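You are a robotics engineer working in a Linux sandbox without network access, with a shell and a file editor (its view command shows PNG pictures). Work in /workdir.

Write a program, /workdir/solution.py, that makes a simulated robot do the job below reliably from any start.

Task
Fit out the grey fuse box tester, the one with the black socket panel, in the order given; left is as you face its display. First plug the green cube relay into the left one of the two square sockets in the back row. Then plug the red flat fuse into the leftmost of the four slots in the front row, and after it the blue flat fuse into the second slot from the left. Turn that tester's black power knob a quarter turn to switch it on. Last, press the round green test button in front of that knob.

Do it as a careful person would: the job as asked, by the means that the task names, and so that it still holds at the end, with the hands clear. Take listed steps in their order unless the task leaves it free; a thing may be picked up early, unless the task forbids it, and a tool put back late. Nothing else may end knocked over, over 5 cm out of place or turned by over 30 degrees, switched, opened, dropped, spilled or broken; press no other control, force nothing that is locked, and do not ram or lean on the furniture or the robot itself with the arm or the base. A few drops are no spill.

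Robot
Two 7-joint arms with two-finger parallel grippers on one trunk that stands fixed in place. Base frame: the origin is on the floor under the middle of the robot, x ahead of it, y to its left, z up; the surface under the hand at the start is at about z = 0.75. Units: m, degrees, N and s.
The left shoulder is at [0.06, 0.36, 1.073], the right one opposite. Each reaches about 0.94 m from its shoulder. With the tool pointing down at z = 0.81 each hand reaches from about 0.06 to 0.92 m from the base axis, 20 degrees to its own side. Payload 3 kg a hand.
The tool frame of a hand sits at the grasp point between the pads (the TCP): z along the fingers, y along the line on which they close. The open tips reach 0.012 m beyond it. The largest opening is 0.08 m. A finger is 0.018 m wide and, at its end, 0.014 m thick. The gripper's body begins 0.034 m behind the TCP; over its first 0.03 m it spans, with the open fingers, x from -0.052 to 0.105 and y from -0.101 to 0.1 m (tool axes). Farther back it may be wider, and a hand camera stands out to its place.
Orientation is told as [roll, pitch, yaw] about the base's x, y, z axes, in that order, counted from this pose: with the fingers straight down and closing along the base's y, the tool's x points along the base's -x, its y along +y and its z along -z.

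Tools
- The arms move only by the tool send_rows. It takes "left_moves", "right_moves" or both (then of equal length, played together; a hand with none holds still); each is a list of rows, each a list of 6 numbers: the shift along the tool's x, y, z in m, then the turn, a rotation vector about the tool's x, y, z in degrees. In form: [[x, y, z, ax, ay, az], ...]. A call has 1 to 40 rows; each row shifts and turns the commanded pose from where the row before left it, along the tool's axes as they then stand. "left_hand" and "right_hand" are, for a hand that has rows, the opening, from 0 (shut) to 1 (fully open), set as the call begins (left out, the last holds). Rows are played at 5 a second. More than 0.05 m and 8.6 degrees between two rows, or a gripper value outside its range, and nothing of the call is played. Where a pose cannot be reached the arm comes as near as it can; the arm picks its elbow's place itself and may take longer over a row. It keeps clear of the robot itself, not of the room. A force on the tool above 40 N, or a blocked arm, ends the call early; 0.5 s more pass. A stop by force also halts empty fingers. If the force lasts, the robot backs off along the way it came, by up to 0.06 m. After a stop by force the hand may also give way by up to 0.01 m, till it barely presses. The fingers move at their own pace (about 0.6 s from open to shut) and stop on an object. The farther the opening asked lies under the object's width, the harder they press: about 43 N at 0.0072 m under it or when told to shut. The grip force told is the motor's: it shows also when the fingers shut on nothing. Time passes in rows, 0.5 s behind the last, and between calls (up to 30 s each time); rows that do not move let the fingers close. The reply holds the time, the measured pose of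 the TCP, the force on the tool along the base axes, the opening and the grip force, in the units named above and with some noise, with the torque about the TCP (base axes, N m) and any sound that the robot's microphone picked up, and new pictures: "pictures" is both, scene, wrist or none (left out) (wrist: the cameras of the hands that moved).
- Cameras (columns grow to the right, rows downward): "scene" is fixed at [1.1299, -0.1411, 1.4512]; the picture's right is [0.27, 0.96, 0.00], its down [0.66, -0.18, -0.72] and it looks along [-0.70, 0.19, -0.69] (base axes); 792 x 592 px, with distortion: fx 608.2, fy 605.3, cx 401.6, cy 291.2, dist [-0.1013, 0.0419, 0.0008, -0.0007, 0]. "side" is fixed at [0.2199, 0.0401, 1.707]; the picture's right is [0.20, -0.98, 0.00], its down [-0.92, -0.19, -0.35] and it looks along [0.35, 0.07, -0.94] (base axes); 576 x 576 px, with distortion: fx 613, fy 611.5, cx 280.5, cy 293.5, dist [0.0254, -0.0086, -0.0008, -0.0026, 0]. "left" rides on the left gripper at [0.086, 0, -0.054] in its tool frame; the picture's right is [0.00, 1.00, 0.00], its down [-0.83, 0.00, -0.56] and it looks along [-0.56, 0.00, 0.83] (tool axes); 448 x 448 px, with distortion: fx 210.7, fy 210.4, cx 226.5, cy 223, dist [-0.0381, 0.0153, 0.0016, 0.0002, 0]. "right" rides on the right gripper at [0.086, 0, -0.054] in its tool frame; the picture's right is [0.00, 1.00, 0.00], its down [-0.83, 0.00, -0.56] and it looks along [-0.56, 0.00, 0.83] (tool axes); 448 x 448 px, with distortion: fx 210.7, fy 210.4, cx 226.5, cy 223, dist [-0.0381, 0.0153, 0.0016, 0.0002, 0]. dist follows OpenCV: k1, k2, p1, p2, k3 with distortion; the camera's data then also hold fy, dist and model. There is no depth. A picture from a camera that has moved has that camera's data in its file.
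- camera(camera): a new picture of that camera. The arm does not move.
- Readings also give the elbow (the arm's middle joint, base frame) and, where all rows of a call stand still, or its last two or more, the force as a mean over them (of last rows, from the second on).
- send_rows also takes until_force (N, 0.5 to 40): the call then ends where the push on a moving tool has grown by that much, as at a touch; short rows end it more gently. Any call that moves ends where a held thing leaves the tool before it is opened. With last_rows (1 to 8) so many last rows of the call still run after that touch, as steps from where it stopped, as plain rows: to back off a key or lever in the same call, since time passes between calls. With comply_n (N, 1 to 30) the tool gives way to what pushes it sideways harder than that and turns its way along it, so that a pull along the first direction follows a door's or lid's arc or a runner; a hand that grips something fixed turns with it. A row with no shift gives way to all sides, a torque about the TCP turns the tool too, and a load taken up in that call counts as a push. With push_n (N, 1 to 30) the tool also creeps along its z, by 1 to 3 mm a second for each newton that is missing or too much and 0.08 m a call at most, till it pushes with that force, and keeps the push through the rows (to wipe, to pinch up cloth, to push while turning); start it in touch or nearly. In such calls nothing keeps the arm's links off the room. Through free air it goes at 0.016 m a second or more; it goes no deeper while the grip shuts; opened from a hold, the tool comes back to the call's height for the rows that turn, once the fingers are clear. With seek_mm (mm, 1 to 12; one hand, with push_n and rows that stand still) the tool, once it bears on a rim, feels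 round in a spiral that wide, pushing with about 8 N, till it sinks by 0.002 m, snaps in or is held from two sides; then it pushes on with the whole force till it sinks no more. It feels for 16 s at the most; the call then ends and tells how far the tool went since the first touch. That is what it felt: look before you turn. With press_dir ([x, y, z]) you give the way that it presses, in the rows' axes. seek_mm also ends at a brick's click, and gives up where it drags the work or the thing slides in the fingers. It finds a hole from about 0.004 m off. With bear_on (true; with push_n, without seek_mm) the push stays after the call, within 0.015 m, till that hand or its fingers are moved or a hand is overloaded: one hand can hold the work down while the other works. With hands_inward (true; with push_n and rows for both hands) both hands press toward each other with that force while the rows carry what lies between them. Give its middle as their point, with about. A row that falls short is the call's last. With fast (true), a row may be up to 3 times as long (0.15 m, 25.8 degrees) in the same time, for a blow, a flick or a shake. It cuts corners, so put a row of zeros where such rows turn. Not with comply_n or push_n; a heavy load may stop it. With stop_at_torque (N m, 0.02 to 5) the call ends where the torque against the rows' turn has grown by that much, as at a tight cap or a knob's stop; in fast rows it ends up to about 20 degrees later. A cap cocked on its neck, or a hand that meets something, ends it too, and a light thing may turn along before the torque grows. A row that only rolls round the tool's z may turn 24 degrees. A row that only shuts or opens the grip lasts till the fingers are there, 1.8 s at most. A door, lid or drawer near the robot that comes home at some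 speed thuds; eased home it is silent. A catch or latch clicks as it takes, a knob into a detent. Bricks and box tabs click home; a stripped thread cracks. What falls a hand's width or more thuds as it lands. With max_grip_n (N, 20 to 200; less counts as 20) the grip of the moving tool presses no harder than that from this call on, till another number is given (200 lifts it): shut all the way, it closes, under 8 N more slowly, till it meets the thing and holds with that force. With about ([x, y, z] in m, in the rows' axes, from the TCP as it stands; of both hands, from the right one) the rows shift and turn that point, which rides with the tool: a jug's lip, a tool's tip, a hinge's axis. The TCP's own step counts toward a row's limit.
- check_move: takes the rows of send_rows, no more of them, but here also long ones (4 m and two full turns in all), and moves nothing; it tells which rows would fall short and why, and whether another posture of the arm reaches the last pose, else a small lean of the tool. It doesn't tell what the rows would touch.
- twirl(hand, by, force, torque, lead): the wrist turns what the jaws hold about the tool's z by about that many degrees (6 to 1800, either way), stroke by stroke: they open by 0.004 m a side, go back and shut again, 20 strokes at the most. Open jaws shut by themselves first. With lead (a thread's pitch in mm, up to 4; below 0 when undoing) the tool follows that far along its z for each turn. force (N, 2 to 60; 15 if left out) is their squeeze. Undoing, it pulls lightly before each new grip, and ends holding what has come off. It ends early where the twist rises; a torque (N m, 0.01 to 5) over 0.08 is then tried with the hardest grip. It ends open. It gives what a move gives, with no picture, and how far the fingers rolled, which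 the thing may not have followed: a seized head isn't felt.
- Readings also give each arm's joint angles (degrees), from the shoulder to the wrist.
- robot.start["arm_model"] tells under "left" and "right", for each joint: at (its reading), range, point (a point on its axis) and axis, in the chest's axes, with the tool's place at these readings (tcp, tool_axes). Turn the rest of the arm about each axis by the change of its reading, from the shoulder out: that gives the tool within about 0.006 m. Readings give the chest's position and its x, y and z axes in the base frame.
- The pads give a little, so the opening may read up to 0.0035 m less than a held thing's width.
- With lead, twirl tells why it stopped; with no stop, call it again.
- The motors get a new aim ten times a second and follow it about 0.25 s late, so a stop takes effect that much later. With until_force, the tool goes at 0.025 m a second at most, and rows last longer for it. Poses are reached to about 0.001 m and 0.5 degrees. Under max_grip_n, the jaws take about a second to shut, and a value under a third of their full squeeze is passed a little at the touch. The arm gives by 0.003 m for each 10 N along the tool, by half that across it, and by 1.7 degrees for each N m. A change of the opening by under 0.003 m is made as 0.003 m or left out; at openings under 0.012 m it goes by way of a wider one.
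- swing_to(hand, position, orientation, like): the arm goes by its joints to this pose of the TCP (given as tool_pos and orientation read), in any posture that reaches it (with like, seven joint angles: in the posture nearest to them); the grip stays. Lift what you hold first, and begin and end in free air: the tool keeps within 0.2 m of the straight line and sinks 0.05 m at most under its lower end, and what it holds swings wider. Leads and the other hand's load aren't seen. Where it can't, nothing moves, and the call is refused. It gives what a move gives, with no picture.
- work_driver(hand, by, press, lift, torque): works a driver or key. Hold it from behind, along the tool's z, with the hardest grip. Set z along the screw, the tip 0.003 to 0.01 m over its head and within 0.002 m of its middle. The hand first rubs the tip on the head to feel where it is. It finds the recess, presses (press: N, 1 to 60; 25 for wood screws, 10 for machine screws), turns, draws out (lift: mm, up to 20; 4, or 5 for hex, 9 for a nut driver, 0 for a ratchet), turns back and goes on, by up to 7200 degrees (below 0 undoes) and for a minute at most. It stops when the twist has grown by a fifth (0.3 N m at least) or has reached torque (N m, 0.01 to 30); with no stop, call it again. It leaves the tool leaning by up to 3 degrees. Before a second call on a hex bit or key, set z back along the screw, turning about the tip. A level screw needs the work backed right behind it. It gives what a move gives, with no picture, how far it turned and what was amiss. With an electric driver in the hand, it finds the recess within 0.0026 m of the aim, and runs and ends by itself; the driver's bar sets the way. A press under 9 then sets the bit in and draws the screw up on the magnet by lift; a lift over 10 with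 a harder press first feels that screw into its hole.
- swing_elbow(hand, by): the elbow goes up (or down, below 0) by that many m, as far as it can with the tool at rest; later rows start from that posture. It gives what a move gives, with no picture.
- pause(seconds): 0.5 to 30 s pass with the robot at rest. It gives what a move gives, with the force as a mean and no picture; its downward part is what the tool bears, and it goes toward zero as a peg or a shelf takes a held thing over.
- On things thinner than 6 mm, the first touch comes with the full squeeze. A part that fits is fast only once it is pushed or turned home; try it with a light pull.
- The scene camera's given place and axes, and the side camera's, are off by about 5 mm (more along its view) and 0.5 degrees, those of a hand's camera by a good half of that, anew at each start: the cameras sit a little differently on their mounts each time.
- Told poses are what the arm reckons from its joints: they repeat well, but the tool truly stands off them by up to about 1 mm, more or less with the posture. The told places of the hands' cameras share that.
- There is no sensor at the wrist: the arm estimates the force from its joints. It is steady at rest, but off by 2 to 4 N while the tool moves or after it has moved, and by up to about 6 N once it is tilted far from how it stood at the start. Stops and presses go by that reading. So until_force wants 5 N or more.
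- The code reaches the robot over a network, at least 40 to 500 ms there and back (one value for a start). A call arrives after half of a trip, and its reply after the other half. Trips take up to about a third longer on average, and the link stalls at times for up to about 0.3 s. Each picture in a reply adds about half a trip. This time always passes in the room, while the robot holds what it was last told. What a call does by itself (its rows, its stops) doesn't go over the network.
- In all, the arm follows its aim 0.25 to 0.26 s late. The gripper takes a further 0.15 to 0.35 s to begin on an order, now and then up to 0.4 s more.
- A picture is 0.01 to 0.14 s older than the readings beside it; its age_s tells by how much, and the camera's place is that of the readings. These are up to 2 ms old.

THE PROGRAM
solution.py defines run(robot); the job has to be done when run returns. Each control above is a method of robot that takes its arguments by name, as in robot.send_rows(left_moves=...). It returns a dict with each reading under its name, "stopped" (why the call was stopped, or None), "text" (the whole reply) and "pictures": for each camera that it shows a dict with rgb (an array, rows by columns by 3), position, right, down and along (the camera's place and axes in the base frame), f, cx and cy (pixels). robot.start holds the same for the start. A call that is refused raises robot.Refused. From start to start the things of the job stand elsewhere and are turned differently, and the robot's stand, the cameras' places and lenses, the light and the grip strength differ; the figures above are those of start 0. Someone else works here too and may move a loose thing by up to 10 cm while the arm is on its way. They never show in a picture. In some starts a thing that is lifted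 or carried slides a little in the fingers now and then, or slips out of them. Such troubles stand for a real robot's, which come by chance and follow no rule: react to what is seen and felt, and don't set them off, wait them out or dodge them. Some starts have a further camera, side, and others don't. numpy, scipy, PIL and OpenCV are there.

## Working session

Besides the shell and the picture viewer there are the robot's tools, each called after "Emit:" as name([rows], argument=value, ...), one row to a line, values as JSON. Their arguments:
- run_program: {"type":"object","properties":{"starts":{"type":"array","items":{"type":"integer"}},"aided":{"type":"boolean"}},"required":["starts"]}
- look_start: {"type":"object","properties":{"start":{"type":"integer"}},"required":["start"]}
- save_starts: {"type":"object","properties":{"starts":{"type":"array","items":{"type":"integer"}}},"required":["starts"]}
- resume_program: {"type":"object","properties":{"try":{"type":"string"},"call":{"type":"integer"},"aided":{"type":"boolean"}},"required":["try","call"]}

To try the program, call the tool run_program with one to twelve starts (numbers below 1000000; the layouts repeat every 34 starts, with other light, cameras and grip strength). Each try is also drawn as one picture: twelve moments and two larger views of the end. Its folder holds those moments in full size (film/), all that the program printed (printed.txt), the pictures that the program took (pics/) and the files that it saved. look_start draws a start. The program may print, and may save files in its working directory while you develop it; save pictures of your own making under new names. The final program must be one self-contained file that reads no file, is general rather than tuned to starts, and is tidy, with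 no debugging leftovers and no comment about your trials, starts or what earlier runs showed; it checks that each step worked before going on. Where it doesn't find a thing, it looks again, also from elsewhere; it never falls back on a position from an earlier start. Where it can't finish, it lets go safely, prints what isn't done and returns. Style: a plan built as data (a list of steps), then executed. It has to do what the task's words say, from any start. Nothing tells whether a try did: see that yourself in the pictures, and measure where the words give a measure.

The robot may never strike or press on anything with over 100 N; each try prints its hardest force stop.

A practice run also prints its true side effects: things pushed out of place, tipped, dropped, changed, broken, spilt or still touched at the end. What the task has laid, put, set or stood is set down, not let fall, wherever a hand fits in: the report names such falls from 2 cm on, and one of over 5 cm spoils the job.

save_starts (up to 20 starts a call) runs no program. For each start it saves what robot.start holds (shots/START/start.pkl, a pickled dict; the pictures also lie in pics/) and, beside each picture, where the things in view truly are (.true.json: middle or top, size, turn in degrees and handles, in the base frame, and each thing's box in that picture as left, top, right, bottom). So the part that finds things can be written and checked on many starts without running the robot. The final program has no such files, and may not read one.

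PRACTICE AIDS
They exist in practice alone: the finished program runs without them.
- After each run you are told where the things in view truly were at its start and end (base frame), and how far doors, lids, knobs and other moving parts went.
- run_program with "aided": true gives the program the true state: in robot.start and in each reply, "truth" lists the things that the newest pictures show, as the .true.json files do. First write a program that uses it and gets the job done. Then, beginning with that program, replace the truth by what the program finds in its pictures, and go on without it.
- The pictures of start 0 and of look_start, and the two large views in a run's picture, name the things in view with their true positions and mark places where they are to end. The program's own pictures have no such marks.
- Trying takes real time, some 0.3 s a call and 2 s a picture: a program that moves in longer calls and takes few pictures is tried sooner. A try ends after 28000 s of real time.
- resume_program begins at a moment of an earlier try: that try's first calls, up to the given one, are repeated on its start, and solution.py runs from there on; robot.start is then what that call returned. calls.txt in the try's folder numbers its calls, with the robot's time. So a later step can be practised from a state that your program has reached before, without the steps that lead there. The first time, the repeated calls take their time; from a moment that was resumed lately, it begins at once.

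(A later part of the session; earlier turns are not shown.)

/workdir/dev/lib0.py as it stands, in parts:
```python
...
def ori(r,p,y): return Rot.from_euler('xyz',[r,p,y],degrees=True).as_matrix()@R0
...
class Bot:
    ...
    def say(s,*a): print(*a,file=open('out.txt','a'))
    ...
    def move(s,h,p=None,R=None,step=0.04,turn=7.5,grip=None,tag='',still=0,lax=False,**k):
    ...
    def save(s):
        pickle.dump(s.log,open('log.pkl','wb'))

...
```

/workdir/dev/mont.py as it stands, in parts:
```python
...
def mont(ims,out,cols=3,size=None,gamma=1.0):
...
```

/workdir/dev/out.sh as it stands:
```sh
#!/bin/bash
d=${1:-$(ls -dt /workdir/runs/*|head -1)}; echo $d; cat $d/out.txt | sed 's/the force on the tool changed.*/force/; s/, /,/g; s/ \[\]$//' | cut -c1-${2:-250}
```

```bash
cd /workdir; ls; ls dev runs; cat dev/lib0.py; cat dev/e7.py; cat runs/010_start0/out.txt
```

```text
dev
m.png
m1.png
m_scene0.png
m_scene1.png
pics
runs
shots
solution.py
start0
summ.py
dev:
M.pkl
ba.py
e1.py
e2.py
e3.py
e4.py
e5.py
e6.py
e7.py
geo.py
kin.py
lib0.py
mont.py
out.sh
wire.py

runs:
003_start0
004_start0
005_start10
005_start21
005_start3
006_start0
007_start0
008_start0
009_start0
010_start0
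import numpy as np, pickle, math
from scipy.spatial.transform import Rotation as Rot
R0=np.diag([-1.,1.,-1.])
def ori(r,p,y): return Rot.from_euler('xyz',[r,p,y],degrees=True).as_matrix()@R0
def rpy(R): return Rot.from_matrix(R@R0.T).as_euler('xyz',degrees=True)
class Bot:
    def __init__(s,robot):
        s.r=robot; s.last=robot.start; s.log=[('start',robot.start)]
    def pose(s,h): return np.array(s.last[h+'_tool_pos']),ori(*s.last[h+'_orientation'])
    def call(s,name,tag='',**k):
        rep=getattr(s.r,name)(**k)
        if 'left_tool_pos' in rep: s.last=rep
        s.log.append((tag or name,rep))
        return rep
    def show(s,h,tag=''):
        L=s.last
        print(tag,L['t'],h[0],L[h+'_tool_pos'],L[h+'_orientation'],'F',L[h+'_contact_force'],'M',L[h+'_moment'],'gap',L[h+'_finger_gap'],L[h+'_gripper_force'],'J',[round(x) for x in L[h+'_joint angles']],[l[:150] for l in L['text'].split('\n') if not l.startswith(('left_','right_','chest','t:')) and 'allow a turn' not in l and 'so far' not in l],file=open('out.txt','a'))
    def say(s,*a): print(*a,file=open('out.txt','a'))
    def truth(s,near,names=('relay','fuse'),r=0.03):
        for t in s.last.get('truth',[]):
            c=t.get('centre')
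            if c and np.linalg.norm(np.array(c[:2])-near[:2])<r: s.say('   TRUE',t['name'],c,t.get('yaw'),t.get('tilt'),t.get('now'),t.get('foot_top_z'))
    def rows(s,p0,Ra,p1,Rb,step=0.04,turn=7.5):
        rv=Rot.from_matrix(Ra.T@Rb).as_rotvec(degrees=True)
        n=max(1,math.ceil(np.linalg.norm(p1-p0)/step),math.ceil(np.linalg.norm(rv)/turn))
        out=[];R=Ra
        for i in range(n):
            out.append([*map(float,R.T@(p1-p0)/n),*map(float,rv/n)])
            R=R@Rot.from_rotvec(rv/n,degrees=True).as_matrix()
        return out
    def move(s,h,p=None,R=None,step=0.04,turn=7.5,grip=None,tag='',still=0,lax=False,**k):
        p0,Ra=s.pose(h)
        p=p0 if p is None else np.array(p,float); R=Ra if R is None else R
        rows=s.rows(p0,Ra,p,R,step,turn)+[[0]*6]*still
        if grip is not None: k[h+'_hand']=grip
        pics=k.pop('pictures',None)
        while rows:
            kk=dict(k)
            if pics and len(rows)<=40: kk['pictures']=pics
            rep=s.call('send_rows',tag,**{h+'_moves':rows[:40]},**kk); rows=rows[40:]
            if rep['stopped']: break
        if tag or rep['stopped'] or 'out of reach' in rep['text']: s.show(h,tag)
        if (rep['stopped'] and 'as much as was asked' not in rep['stopped'] or 'out of reach' in rep['text']) and not lax: raise RuntimeError('stop')
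        return rep
    def find(s,name,near):
        return min([t for t in s.last['truth'] if t['name']==name],key=lambda t:np.linalg.norm(np.array(t['centre'][:2])-near[:2]))
    def save(s):
        pickle.dump(s.log,open('log.pkl','wb'))

Rz=lambda a:Rot.from_euler('z',a,degrees=True).as_matrix()
def run(robot):
  b=Bot(robot)
  try:
    S=np.array([0.772,0.11,0.79]);slot=S+[-0.077,0.028,0]
    h='right'
    K=S+[0.018,-0.225,0]
    b.move(h,K+[-.05,0,0.10],ori(0,-25,0),grip=0.4)
    for lean in (25,35,45):
      for yaw in (45,36,-36,-45):
        R=Rz(yaw)@ori(0,-lean,0)
        b.move(h,K+[-0.025,0,0.036],R,still=1);b.move(h,K+[0.012,0,0.036],R,step=0.002,until_force=5);b.say(lean,yaw,'clear %.4f'%(b.pose(h)[0][0]-K[0]),b.last['stopped'] is not None,b.last['right_joint angles']);b.move(h,K+[-0.025,0,0.036],R)
    lean=35;y0=30
    R=Rz(y0)@ori(0,-lean,0)
    off=lambda y:Rz(y)@[-0.003,0,0.0175]
    b.move(h,K+off(y0)+[0,0,0.025],R,still=1,pictures='wrist',tag='khover')
    b.move(h,K+off(y0),R,step=0.002,until_force=6,pictures='wrist',tag='kdown');b.truth(K)
    b.move(h,grip=0,still=3,max_grip_n=20,pictures='wrist',tag='kgrip');b.truth(K)
    for y in (20,10,0,-10,-20,-30):
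        b.move(h,K+off(y),Rz(y)@ori(0,-lean,0),turn=4,still=2,pictures='wrist',tag='k%d'%y);b.truth(K)
    b.move(h,grip=0.4,still=3,pictures='wrist',tag='kopen');b.truth(K)
    b.move(h,K+off(y)+[0,0,0.04],pictures='wrist',tag='kup');b.truth(K)
    B=S+[-0.077,-0.225,0]
    b.move(h,B+[0,0,0.05],ori(0,0,0),grip=0,pictures='both',tag='bhover')
    b.move(h,B+[0,0,0.005],step=0.001,until_force=5,pictures='wrist',tag='btouch');b.truth(B)
    b.move(h,still=3,push_n=12,pictures='both',tag='bpush');b.truth(B)
    b.move(h,B+[-0.05,0,0.08],pictures='both',tag='bup');b.truth(B)
  finally: b.save()
 85.3 r [0.7951, -0.1148, 0.8253] [0.1, -25.1, 44.9] F [-0.6, 0.0, 2.2] M [-0.12, -0.14, 0.09] gap 0.0319 0.0 J [2, 52, 18, 87, -2, 21, -32] ["stopped in row 17 (right hand): the force on the tool changed by as much as was asked; the commanded pose now lies on the row's line, as far along as "]
25 45 clear 0.0051 True [2.3, 52.3, 18.3, 87.2, -1.7, 20.7, -32.4]
25 36 clear 0.0124 False [7.7, 52.1, 12.1, 86.3, -0.8, 19.1, -22.1]
 102.2 r [0.7861, -0.1161, 0.826] [0.0, -25.1, -35.8] F [-0.1, 0.0, -0.2] M [0.07, -0.02, -0.01] gap 0.0319 0.0 J [48, 58, -34, 82, 10, 34, 59] ["stopped in row 13 (right hand): the force on the tool changed by as much as was asked; the commanded pose now lies on the row's line, as far along as "]
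25 -36 clear -0.0039 True [47.6, 57.9, -33.9, 82.2, 9.5, 34.3, 59.0]
 106.9 r [0.7735, -0.1154, 0.8266] [-0.1, -24.6, -45.0] F [0.9, 1.2, -0.1] M [-0.22, -0.12, 0.0] gap 0.0319 0.1 J [50, 58, -37, 82, 10, 40, 68] ['stopped in row 6 (right hand): the force on the tool passed its limit at 40 N (the readings are from after the stop); the commanded pose is now the me']
```

View /workdir/start0/pics/000_scene.png

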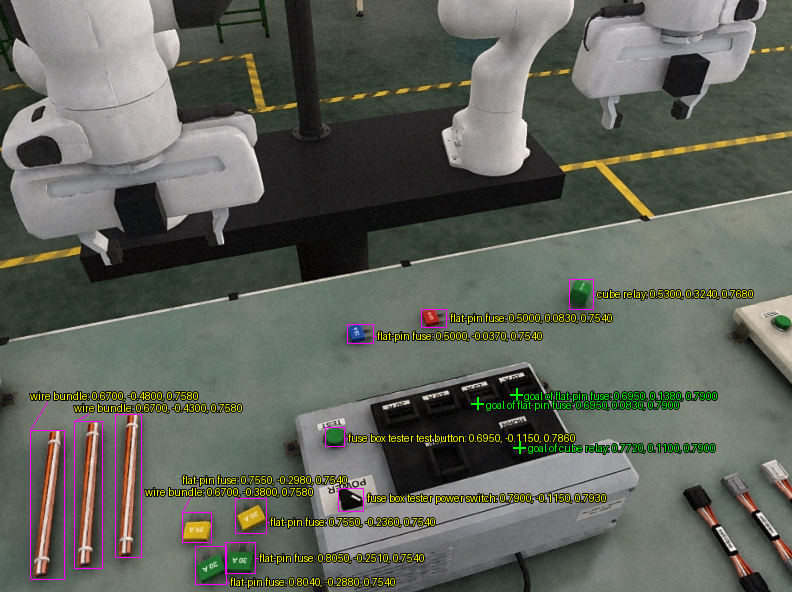

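```bash
cd /workdir; ls runs/010_start0 runs/010_start0/film; cat dev/mont.py dev/geo.py dev/kin.py dev/ba.py
```

```text
runs/010_start0:
calls.txt
film
film.png
log.pkl
out.txt
pics
printed.txt
solution.py

runs/010_start0/film:
00_60s.png
01_67s.png
02_67s.png
03_72s.png
04_78s.png
05_85s.png
06_85s.png
07_93s.png
08_99s.png
09_105s.png
10_105s.png
11_107s.png
import sys,pickle,glob
from PIL import Image, ImageDraw
import numpy as np
def mont(ims,out,cols=3,size=None,gamma=1.0):
    ims=[(t,Image.fromarray((255*(np.asarray(a)/255.)**gamma).astype('uint8'))) for t,a in ims]
    if size: ims=[(t,i.resize((size,int(size*i.height/i.width)),Image.LANCZOS)) for t,i in ims]
    w=max(i.width for t,i in ims);h=max(i.height for t,i in ims)
    W=Image.new('RGB',(w*cols,h*((len(ims)+cols-1)//cols)))
    for k,(t,i) in enumerate(ims):
        ImageDraw.Draw(i).text((3,3),str(t),fill=(255,255,0))
        W.paste(i,((k%cols)*w,(k//cols)*h))
    W.save(out)
if __name__=='__main__':
    log=pickle.load(open(sys.argv[1]+'/log.pkl','rb'))
    tags=sys.argv[2].split(','); cams=sys.argv[3].split(',')
    ims=[(t+':'+c,p['rgb']) for t,r in log for c,p in (r.get('pictures') or {}).items() if (t in tags or tags==['all']) and c in cams]
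    mont(ims,'m.png',int(sys.argv[4]),int(sys.argv[5]),float(sys.argv[6]) if len(sys.argv)>6 else 1)
import numpy as np,cv2,pickle
from scipy.spatial.transform import Rotation as Rot
def proj(p,X,pos=None,Rc=None):
    Rc=np.array([p['right'],p['down'],p['along']]) if Rc is None else Rc
    pos=np.array(p['position']) if pos is None else pos
    c=(np.asarray(X,float)-pos)@Rc.T
    x=c[...,0]/c[...,2];y=c[...,1]/c[...,2]
    k1,k2,p1,p2,k3=p['dist'];r=x*x+y*y;d=1+k1*r+k2*r*r+k3*r**3
    return np.stack([p['f']*(x*d+2*p1*x*y+p2*(r+2*x*x))+p['cx'],p['fy']*(y*d+p1*(r+2*y*y)+2*p2*x*y)+p['cy']],-1)
def ortho(p,x0,x1,y0,y1,z,res=0.0003):
    xs=np.arange(x1,x0,-res);ys=np.arange(y1,y0,-res)
    X=np.stack([*np.meshgrid(xs,ys,indexing='ij'),np.full((len(xs),len(ys)),z)],-1)
    uv=proj(p,X).astype('float32')
    im=cv2.remap(p['rgb'],uv[...,0],uv[...,1],cv2.INTER_CUBIC)
    im=(255*(im/255.)**0.6).astype('uint8')
    for x in np.arange(np.ceil(x0*50)/50,x1,0.02):
        r=int((x1-x)/res);cv2.line(im,(0,r),(10,r),(255,255,0));cv2.putText(im,'%.2f'%x,(10,r+4),0,0.4,(255,255,0))
    for y in np.arange(np.ceil(y0*50)/50,y1,0.02):
        c=int((y1-y)/res);cv2.line(im,(c,0),(c,10),(255,255,0));cv2.putText(im,'%.2f'%y,(c-15,22),0,0.4,(255,255,0))
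    return im
import numpy as np,pickle
from scipy.spatial.transform import Rotation as Rot
from lib0 import ori,rpy
class Arm:
    def __init__(s,st,h):
        m=st['arm_model'][h]; c=np.array(st['chest position'])
        s.at=np.array(m['at']);s.lo,s.hi=np.array(m['range']).T
        s.pt=np.array(m['point'])+c;s.ax=np.array(m['axis']);s.ax/=np.linalg.norm(s.ax,axis=1)[:,None]
        s.tcp=np.array(m['tcp'])+c;s.R=np.array(m['tool_axes']).T
    def fk(s,q):
        R=np.eye(3);t=np.zeros(3);P=[];A=[]
        Rs=Rot.from_rotvec(s.ax*np.radians(q-s.at)[:,None]).as_matrix()
        for i in range(7):
            P.append(R@s.pt[i]+t);A.append(R@s.ax[i])
            t=t+R@(s.pt[i]-Rs[i]@s.pt[i]);R=R@Rs[i]
        return R@s.tcp+t,R@s.R,np.array(P),np.array(A)
    def ik(s,p,R,q0,it=150,ref=None):
        q=np.array(q0,float)
        for k in range(it):
            pp,RR,P,A=s.fk(q)
            e=np.r_[p-pp,0.3*Rot.from_matrix(R@RR.T).as_rotvec()]
            J=np.vstack([np.cross(A,pp-P).T,0.3*A.T])
            Ji=J.T@np.linalg.inv(J@J.T+1e-4*np.eye(6))
            dq=Ji@e
            if ref is not None and k<it-20: dq+=0.1*(np.eye(7)-Ji@J)@np.radians(ref-q)
            dq=np.degrees(dq); dq*=min(1,15/max(abs(dq).max(),1e-9))
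            q=np.clip(q+dq,s.lo+3,s.hi-3)
        return q,np.linalg.norm(e),np.linalg.svd(J)[1][-1]
import sys;sys.path.insert(0,'dev')
from geo import *
from lib0 import ori
from scipy.optimize import least_squares
from scipy.ndimage import map_coordinates, gaussian_filter
np.set_printoptions(precision=2,suppress=True,linewidth=200)
# tester frame: origin horn socket top
def rects(g):
    x1,x2,hx,hy=g[:4]
    return [(x1,0.028-0.055*i,hx,hy) for i in range(4)]+[(x2,0,g[4],g[5]),(x2,g[6],g[4],g[5])]
def edgepts(g):
    P=[];N=[]
    for x,y,hx,hy in rects(g):
        for s in(-1,1):
            for t in np.linspace(-.8,.8,7): P.append([x+s*hx,y+t*hy,g[7]]);N.append([0,1,0])
            for t in (-.4,0,.4): P.append([x+t*hx,y+s*hy,g[7]]);N.append([1,0,0])
    return np.array(P),np.array(N,float)
def cen(g):
    return np.repeat([[x,y,g[7]] for x,y,_,_ in rects(g)],20,0)
def campose(v,m):
    p,Rt=v['p'],v['Rt'];Rc=np.array([p['right'],p['down'],p['along']])
    return np.array(p['position'])+Rt@m[:3], Rot.from_rotvec(m[3:]).as_matrix()@Rc
def measure(v,m,g,S,k):
    P,T=edgepts(g);pos,Rc=campose(v,m)
    uv=proj(v['p'],P+S,pos,Rc);t=proj(v['p'],P+S+T*1e-3,pos,Rc)-uv;t/=np.linalg.norm(t,axis=1)[:,None]
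    n=np.c_[-t[:,1],t[:,0]];n*=np.sign(((uv-proj(v['p'],cen(g)+S,pos,Rc))*n).sum(1))[:,None]
    s=np.arange(-k,k+.01,.25)
    q=uv[:,None]+s[None,:,None]*n[:,None]
    prof=map_coordinates(v['g'],[q[...,1],q[...,0]],order=3,mode='nearest')
    d=-(prof[:,2:]-prof[:,:-2]);i=d.argmax(1);ok=(i>0)&(i<d.shape[1]-1)&(d.max(1)>12)
    i=np.clip(i,1,d.shape[1]-2);r=np.arange(len(i));a,b,c=d[r,i-1],d[r,i],d[r,i+1]
    off=s[i+1]+.25*.5*(a-c)/np.minimum(a-2*b+c,-1e-6)
    ok&=(uv>5).all(1)&(uv<443).all(1)
    return uv+off[:,None]*n,n,ok
runs=sys.argv[1:]
V=[];SS=[]
for ri,r in enumerate(runs):
    log=pickle.load(open(r+'/log.pkl','rb'))
    S=np.array([t['top'] for t in log[0][1]['truth'] if 'horn relay' in t['name']][0])
    for t,rep in log:
        if t[0] in 'LR' :
            h='left' if t[0]=='L' else 'right';p=rep['pictures'][h]
            V.append(dict(tag=(r,t),p=p,Rt=ori(*rep[h+'_orientation']),S=S,mi=ri*2+(h=='right'),g=gaussian_filter(p['rgb'].astype(float).mean(2),.5),tp=np.array(rep[h+'_tool_pos'])))
g=np.array([-.099,-.028,.006,.019,.0065,.019,-.10,0.0]);M=np.zeros((2*len(runs),9))
for k in (5,4,3,2,2):
    obs=[measure(v,M[v['mi'],:6],g,v['S']+M[v['mi'],6:],k) for v in V]
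    def res(x,split=False):
        g=x[:8];M=x[8:].reshape(-1,9);P,_=edgepts(g);out=[]
        for v,(q,n,ok) in zip(V,obs):
            m=M[v['mi']];out.append((((proj(v['p'],P+v['S']+m[6:],*campose(v,m[:6]))-q)*n).sum(1))[ok])
        if split: return out
        return np.concatenate(out+[(M[:,6:]/.001).ravel()*.5])
    x=least_squares(res,np.r_[g,M.ravel()],loss='cauchy',f_scale=.5,x_scale=1e-3).x
    g=x[:8];M=x[8:].reshape(-1,9)
print('g',g*1000);print(np.c_[M[:,:3]*1000,np.degrees(M[:,3:6]),M[:,6:]*1000])
print([(v['tag'][1],len(r),round(float(np.median(abs(r))),2)) for v,r in zip(V,res(x,True))])
pickle.dump((runs,M),open('dev/M.pkl','wb'))
for v in V[:2]: print(v['Rt'].T@(v['p']['position']-v['tp'])*1000, np.array([v['p'][k] for k in('right','down','along')])@v['Rt']*100)
```

View /workdir/runs/010_start0/film/11_107s.png

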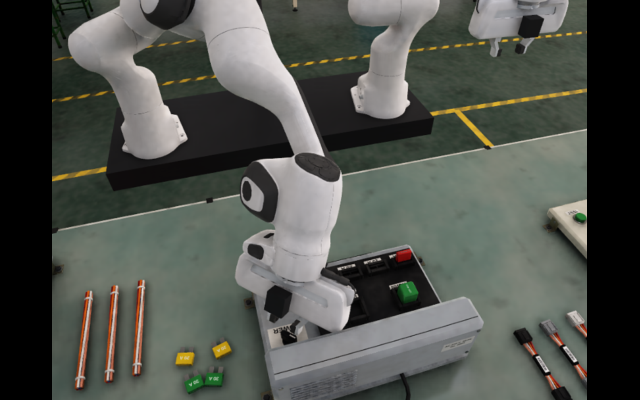

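View /workdir/runs/010_start0/film.png

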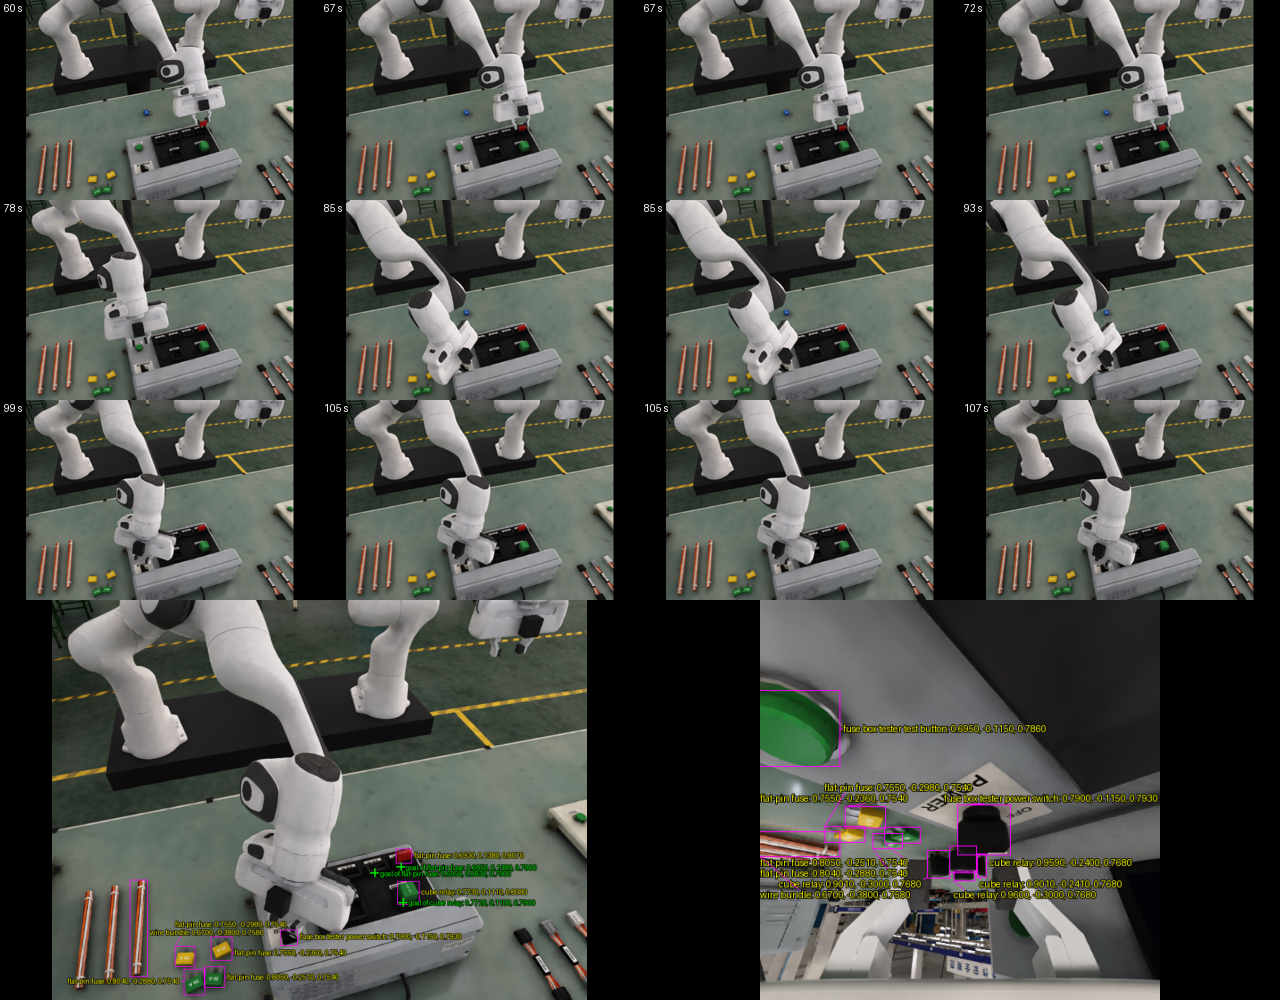

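```bash
cd /workdir; cat > dev/e8.py <<'E'

Rz=lambda a:Rot.from_euler('z',a,degrees=True).as_matrix()
def run(robot):
  b=Bot(robot)
  def tr(K):
    for t in b.last.get('truth',[]):
        if 'switch' in t['name'] or 'button' in t['name']:
            c=t.get('centre') or t.get('top')
            if np.linalg.norm(np.array(c[:2])-K[:2])<0.02: b.say('   TRUE',{k:v for k,v in t.items() if k in('now','yaw','joint','centre')})
  try:
    S=np.array([0.772,0.11,0.79]);slot=S+[-0.077,0.028,0]
    h='right'
    K=S+[0.018,-0.225,0]
    b.move(h,K+[-.05,0,0.10],ori(0,-25,0),grip=0.3)
    lean=25;y0=38
    R=Rz(y0)@ori(0,-lean,0)
    off=lambda y:Rz(y)@[-0.003,0,0.018]
    b.move(h,K+off(y0)+[-0.01,0,0.025],R,still=1,pictures='wrist',tag='khover')
    b.say([t for t in b.last['truth'] if 'switch' in t['name']])
    b.move(h,K+off(y0),R,step=0.002,until_force=6,pictures='wrist',tag='kdown');tr(K)
    b.move(h,grip=0,still=5,max_grip_n=20,pictures='wrist',tag='kgrip');tr(K)
    for y in (28,18,8,-2,-12,-20,-27):
        b.move(h,K+off(y),Rz(y)@ori(0,-lean,0),turn=4,still=2,pictures='wrist',tag='k%d'%y);tr(K)
    b.move(h,grip=0.3,still=3,pictures='wrist',tag='kopen');tr(K)
    b.move(h,K+off(y)+[-0.01,0,0.04],pictures='wrist',tag='kup');tr(K)
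    B=S+[-0.077,-0.225,0]
    b.move(h,B+[0,0,0.05],ori(0,0,0),grip=0,pictures='both',tag='bhover');tr(K)
    b.move(h,B+[0,0,0.005],step=0.001,until_force=5,pictures='wrist',tag='btouch');tr(B)
    b.move(h,still=3,push_n=12,pictures='both',tag='bpush');tr(B)
    b.move(h,B+[-0.05,0,0.08],pictures='both',tag='bup');tr(B)
    b.move(h,B+[0.0,0,0.12],ori(0,-15,0),grip=1,pictures='both',tag='look');tr(B)
  finally: b.save()
E
cat dev/lib0.py dev/e8.py > solution.py; python3 -c "
import pickle;s=pickle.load(open('shots/0/start.pkl','rb'));print(s['arm_model']['right']['range'],s['arm_model']['left']['range'])"
```

```text
[[-164.0, 164.0], [-99.0, 99.0], [-164.0, 164.0], [6.0, 174.0], [-164.0, 164.0], [-33.0, 179.0], [-209.0, 119.0]] [[-164.0, 164.0], [-99.0, 99.0], [-164.0, 164.0], [6.0, 174.0], [-164.0, 164.0], [-33.0, 179.0], [-209.0, 119.0]]
```

Emit:
resume_program(try="009_start0", call=32, aided=true)

```text
start 0: the program ran to its end; ended at 124 s after 19 calls; force stops 0; side effects: none; picture: runs/011_start0/film.png
truly, at the start (base frame, m): cube relay middle [0.53, 0.324, 0.768], turned 135.0 degrees; fuse box tester horn relay socket top [0.772, 0.11, 0.79], turned -90.0 degrees; flat-pin fuse middle [0.5, 0.083, 0.754], turned -180.0 degrees; fuse box tester ten-amp slot top [0.695, 0.138, 0.79], turned -90.0 degrees; flat-pin fuse middle [0.5, -0.037, 0.754], turned -180.0 degrees; fuse box tester fifteen-amp slot top [0.695, 0.083, 0.79], turned -90.0 degrees; fuse box tester power switch middle [0.79, -0.115, 0.793], turned to 0.0 degrees (shut 0.0, open 90.0); fuse box tester test button middle [0.695, -0.115, 0.786], slid to -0.0 (shut 0.0, open 0.005); flat-pin fuse middle [0.755, -0.236, 0.754], turned -74.0 degrees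; flat-pin fuse middle [0.755, -0.298, 0.754], turned -103.0 degrees; wire bundle middle [0.67, -0.38, 0.758], turned 179.0 degrees; flat-pin fuse middle [0.805, -0.251, 0.754], turned -106.0 degrees; flat-pin fuse middle [0.804, -0.288, 0.754], turned -76.0 degrees; wire bundle middle [0.67, -0.43, 0.758], turned -179.0 degrees; cube relay middle [0.901, -0.241, 0.768], turned -179.0 degrees; wire bundle middle [0.67, -0.48, 0.758], turned -179.0 degrees
truly, at the end (base frame, m): cube relay middle [0.773, 0.111, 0.808], turned 180.0 degrees; fuse box tester horn relay socket top [0.772, 0.11, 0.79], turned -90.0 degrees; flat-pin fuse middle [0.693, 0.138, 0.807], turned -90.0 degrees; fuse box tester ten-amp slot top [0.695, 0.138, 0.79], turned -90.0 degrees; flat-pin fuse middle [0.5, -0.037, 0.754], turned -180.0 degrees; fuse box tester fifteen-amp slot top [0.695, 0.083, 0.79], turned -90.0 degrees; fuse box tester power switch middle [0.79, -0.115, 0.793], turned to 72.2 degrees (shut 0.0, open 90.0); fuse box tester test button middle [0.695, -0.115, 0.786], slid to -0.0 (shut 0.0, open 0.005); flat-pin fuse middle [0.755, -0.236, 0.754], turned -74.0 degrees; flat-pin fuse middle [0.805, -0.251, 0.754], turned -106.0 degrees; flat-pin fuse middle [0.755, -0.298, 0.754], turned -103.0 degrees; flat-pin fuse middle [0.804, -0.288, 0.754], turned -76.0 degrees; cube relay middle [0.901, -0.241, 0.768], turned -179.0 degrees; wire bundle middle [0.67, -0.38, 0.758], turned 179.0 degrees; cube relay middle [0.901, -0.3, 0.768], turned -174.0 degrees; cube relay middle [0.959, -0.24, 0.768], turned 173.0 degrees
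truly, parts that move: fuse box tester power switch turns from 0 (shut) to 90 (open) degrees: 0 at the start, 0 to 72.2 on the way, 72.2 at the end; fuse box tester test button slides from 0 (shut) to 5 (open) mm: -0 at the start, -0 to 5 on the way, -0 at the end; continuity tester test button slides from 0 (shut) to 5 (open) mm: -0 at the start, -0 to -0 on the way, -0 at the end
```

```bash
cd /workdir; dev/out.sh | cut -c1-420
```

```text
/workdir/runs/011_start0
khover 79.9 r [0.7784,-0.1167,0.8326] [-0.3,-25.1,37.8] F [1.3,0.7,-0.9] M [-0.12,-0.01,0.07] gap 0.024 0.1 J [6,48,13,94,0,16,-24]
[{'name': 'fuse box tester power switch','centre': [0.79,-0.115,0.793],'handles': [[0.79,-0.115,0.798]],'moves': 'turns','axis': [0.0,0.0,-1.0],'pivot': [0.79,-0.115,0.78],'now': 0.0,'shut_open': [0.0,90.0]}]
kdown 83.7 r [0.787,-0.1175,0.8078] [0.2,-24.8,38.0] F [-0.2,1.2,0.3] M [-0.16,-0.19,0.09] gap 0.024 0.1 J [6,52,14,90,0,16,-25]
   TRUE {'centre': [0.79,-0.115,0.793],'now': 0.0}
kgrip 86.7 r [0.7869,-0.1173,0.8079] [0.1,-24.8,38.2] F [-0.3,1.1,0.3] M [-0.14,-0.23,0.12] gap 0.0109 21.7 J [6,52,14,90,0,16,-25]
   TRUE {'centre': [0.79,-0.115,0.793],'now': 6.8}
k28 88.7 r [0.7865,-0.1168,0.8079] [0.1,-24.8,28.0] F [-4.4,-2.1,0.7] M [0.03,-0.11,0.16] gap 0.0109 21.9 J [13,51,6,91,1,14,-13]
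   TRUE {'centre': [0.79,-0.115,0.793],'now': 16.9}
k18 90.8 r [0.7863,-0.1162,0.8081] [0.0,-24.9,18.1] F [-5.4,-2.5,1.6] M [0.19,0.17,0.28] gap 0.0109 21.7 J [20,51,-1,91,3,13,-1]
   TRUE {'centre': [0.79,-0.115,0.793],'now': 26.9}
k8 92.8 r [0.7862,-0.1157,0.808] [0.1,-25.1,8.0] F [-7.7,-4.1,1.4] M [-0.16,0.2,0.17] gap 0.0109 21.7 J [27,51,-9,91,4,14,11]
   TRUE {'centre': [0.79,-0.115,0.793],'now': 37.0}
k-2 94.8 r [0.7862,-0.1149,0.8079] [-0.1,-25.0,-2.0] F [-9.3,-3.3,3.4] M [-0.11,0.24,0.11] gap 0.0109 21.8 J [34,53,-17,90,6,17,23]
   TRUE {'centre': [0.79,-0.115,0.793],'now': 47.0}
k-12 96.8 r [0.7865,-0.1142,0.8082] [0.0,-24.9,-12.1] F [-15.9,-3.8,2.2] M [0.1,-0.18,0.03] gap 0.0109 21.9 J [39,55,-23,88,7,21,34]
   TRUE {'centre': [0.79,-0.115,0.793],'now': 57.1}
k-20 98.6 r [0.7866,-0.1137,0.8082] [-0.1,-24.9,-20.2] F [-14.0,-4.3,2.5] M [0.17,0.23,0.09] gap 0.0109 21.3 J [43,56,-27,86,8,25,43]
   TRUE {'centre': [0.79,-0.115,0.793],'now': 65.2}
k-27 100.3 r [0.7866,-0.1133,0.8082] [0.0,-24.9,-27.0] F [-18.8,-3.5,3.1] M [-0.01,0.11,-0.03] gap 0.0109 21.7 J [45,58,-30,84,9,28,50]
   TRUE {'centre': [0.79,-0.115,0.793],'now': 72.0}
kopen 102.8 r [0.7866,-0.1134,0.8082] [0.0,-24.9,-27.1] F [-0.2,0.6,-0.1] M [-0.09,-0.06,0.05] gap 0.024 0.0 J [45,58,-30,84,9,28,51]
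   TRUE {'centre': [0.79,-0.115,0.793],'now': 72.2}
kup 104.2 r [0.7816,-0.113,0.8469] [0.1,-25.4,-27.1] F [1.3,1.1,0.6] M [-0.09,0.2,-0.04] gap 0.024 0.0 J [47,53,-32,87,8,30,50]
   TRUE {'centre': [0.79,-0.115,0.793],'now': 72.2}
bhover 106.6 r [0.6956,-0.1155,0.8401] [0.5,-0.1,0.3] F [1.5,1.0,0.7] M [-0.1,-0.02,0.1] gap 0.0 16.8 J [32,40,-12,96,12,45,13]
   TRUE {'centre': [0.79,-0.115,0.793],'now': 72.2}
btouch 117.9 r [0.6958,-0.1151,0.7988] [0.5,-0.1,0.3] F [0.7,1.0,3.0] M [-0.2,-0.27,0.07] gap 0.0 16.5 J [31,45,-11,95,13,41,13] ['heard: click',"stopped in row 6 (right hand): force
   TRUE {'centre': [0.695,-0.115,0.781],'now': 0.0044}
bpush 119.7 r [0.6955,-0.1152,0.7981] [0.5,-0.2,0.3] F [-4.0,-1.7,13.1] M [-0.15,-0.1,0.1] gap 0.0 16.2 J [31,45,-11,95,13,41,13]
   TRUE {'centre': [0.695,-0.115,0.78],'now': 0.005}
bup 121.6 r [0.6449,-0.1144,0.8642] [0.5,-0.2,0.3] F [-0.2,-0.5,0.4] M [-0.04,-0.15,-0.02] gap 0.0 16.2 J [35,31,-13,108,10,41,16]
   TRUE {'centre': [0.695,-0.115,0.786],'now': -0.0}
look 123.3 r [0.6957,-0.1151,0.9103] [-0.2,-14.9,-0.2] F [0.6,-1.6,-0.8] M [0.11,-0.07,0.17] gap 0.08 0.1 J [38,30,-17,108,5,30,20]
   TRUE {'centre': [0.695,-0.115,0.786],'now': -0.0}
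```

```bash
cd /workdir; python3 dev/mont.py runs/011_start0 khover,kdown,kgrip,k-27,kopen,kup,bhover,bpush,look right 3 448 0.75
```

```text
(no output)
```

View /workdir/m.png

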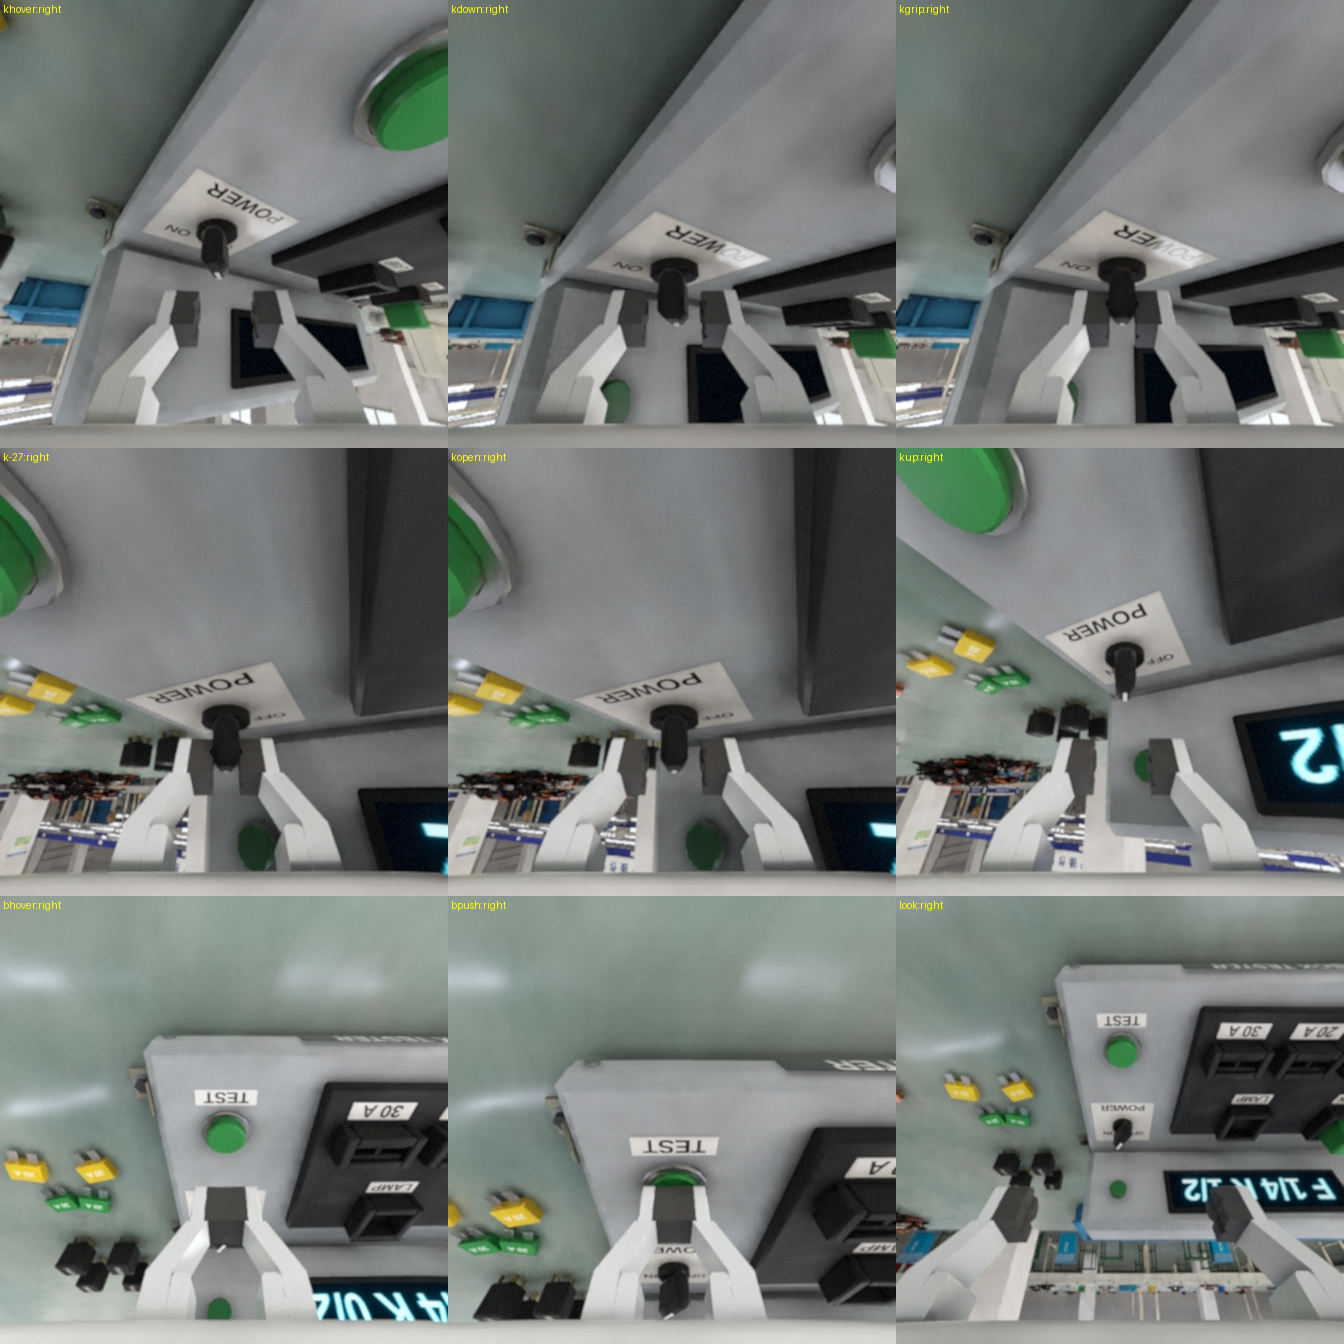

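```bash
cd /workdir; cat > dev/c1.py <<'E'
import sys;sys.path.insert(0,'dev')
from geo import *
from mont import mont
import json
ims=[]
for s in range(0,40,2):
    st=pickle.load(open(f'shots/{s}/start.pkl','rb'))
    ims.append((s,st['pictures']['left' if s%4 else 'right']['rgb']))
mont(ims,'m.png',5,320)
E
python3 dev/c1.py; python3 -c "
import json;print(json.load(open('/workdir/shots/3/pics/000_left.true.json')))" | cut -c1-1500
```

```text
{'time_s': 0.0, 'things': [{'name': 'cube relay', 'centre': [0.52, 0.214, 0.768], 'size': [0.028, 0.028, 0.036], 'yaw': -69.0, 'tilt': 0, 'foot_top_z': [0.75, 0.786], 'box': [240, 81, 263, 106]}, {'name': 'fuse box tester horn relay socket', 'top': [0.722, 0.06, 0.79], 'size': [0.031, 0.031], 'yaw': -90.0}, {'name': 'flat-pin fuse', 'centre': [0.45, 0.033, 0.754], 'size': [0.029, 0.009, 0.034], 'yaw': 180.0, 'tilt': 90, 'foot_top_z': [0.75, 0.759], 'box': [118, 26, 146, 52]}, {'name': 'fuse box tester ten-amp slot', 'top': [0.645, 0.088, 0.79], 'size': [0.032, 0.012], 'yaw': -90.0}, {'name': 'flat-pin fuse', 'centre': [0.45, -0.087, 0.754], 'size': [0.029, 0.009, 0.034], 'yaw': 180.0, 'tilt': 90, 'foot_top_z': [0.75, 0.759], 'box': [35, 25, 68, 52]}, {'name': 'fuse box tester fifteen-amp slot', 'top': [0.645, 0.033, 0.79], 'size': [0.032, 0.012], 'yaw': -90.0}, {'name': 'fuse box tester power switch', 'centre': [0.74, -0.165, 0.793], 'handles': [[0.74, -0.165, 0.798]], 'moves': 'turns', 'axis': [0.0, 0.0, -1.0], 'pivot': [0.74, -0.165, 0.78], 'now': 0.0, 'shut_open': [0.0, 90.0], 'box': [56, 208, 76, 223]}, {'name': 'fuse box tester test button', 'centre': [0.645, -0.165, 0.786], 'handles': [[0.645, -0.165, 0.791]], 'moves': 'slides', 'axis': [0.0, 0.0, -1.0], 'now': -0.0, 'shut_open': [0.0, 0.005], 'box': [41, 165, 57, 179]},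 {'name': 'wire bundle', 'centre': [0.62, -0.43, 0.758], 'size': [0.2, 0.016, 0.016], 'yaw': 179.0, 'tilt': 0, 'foot_top_z': [0.75, 0.766]}, {'name': 'f
```

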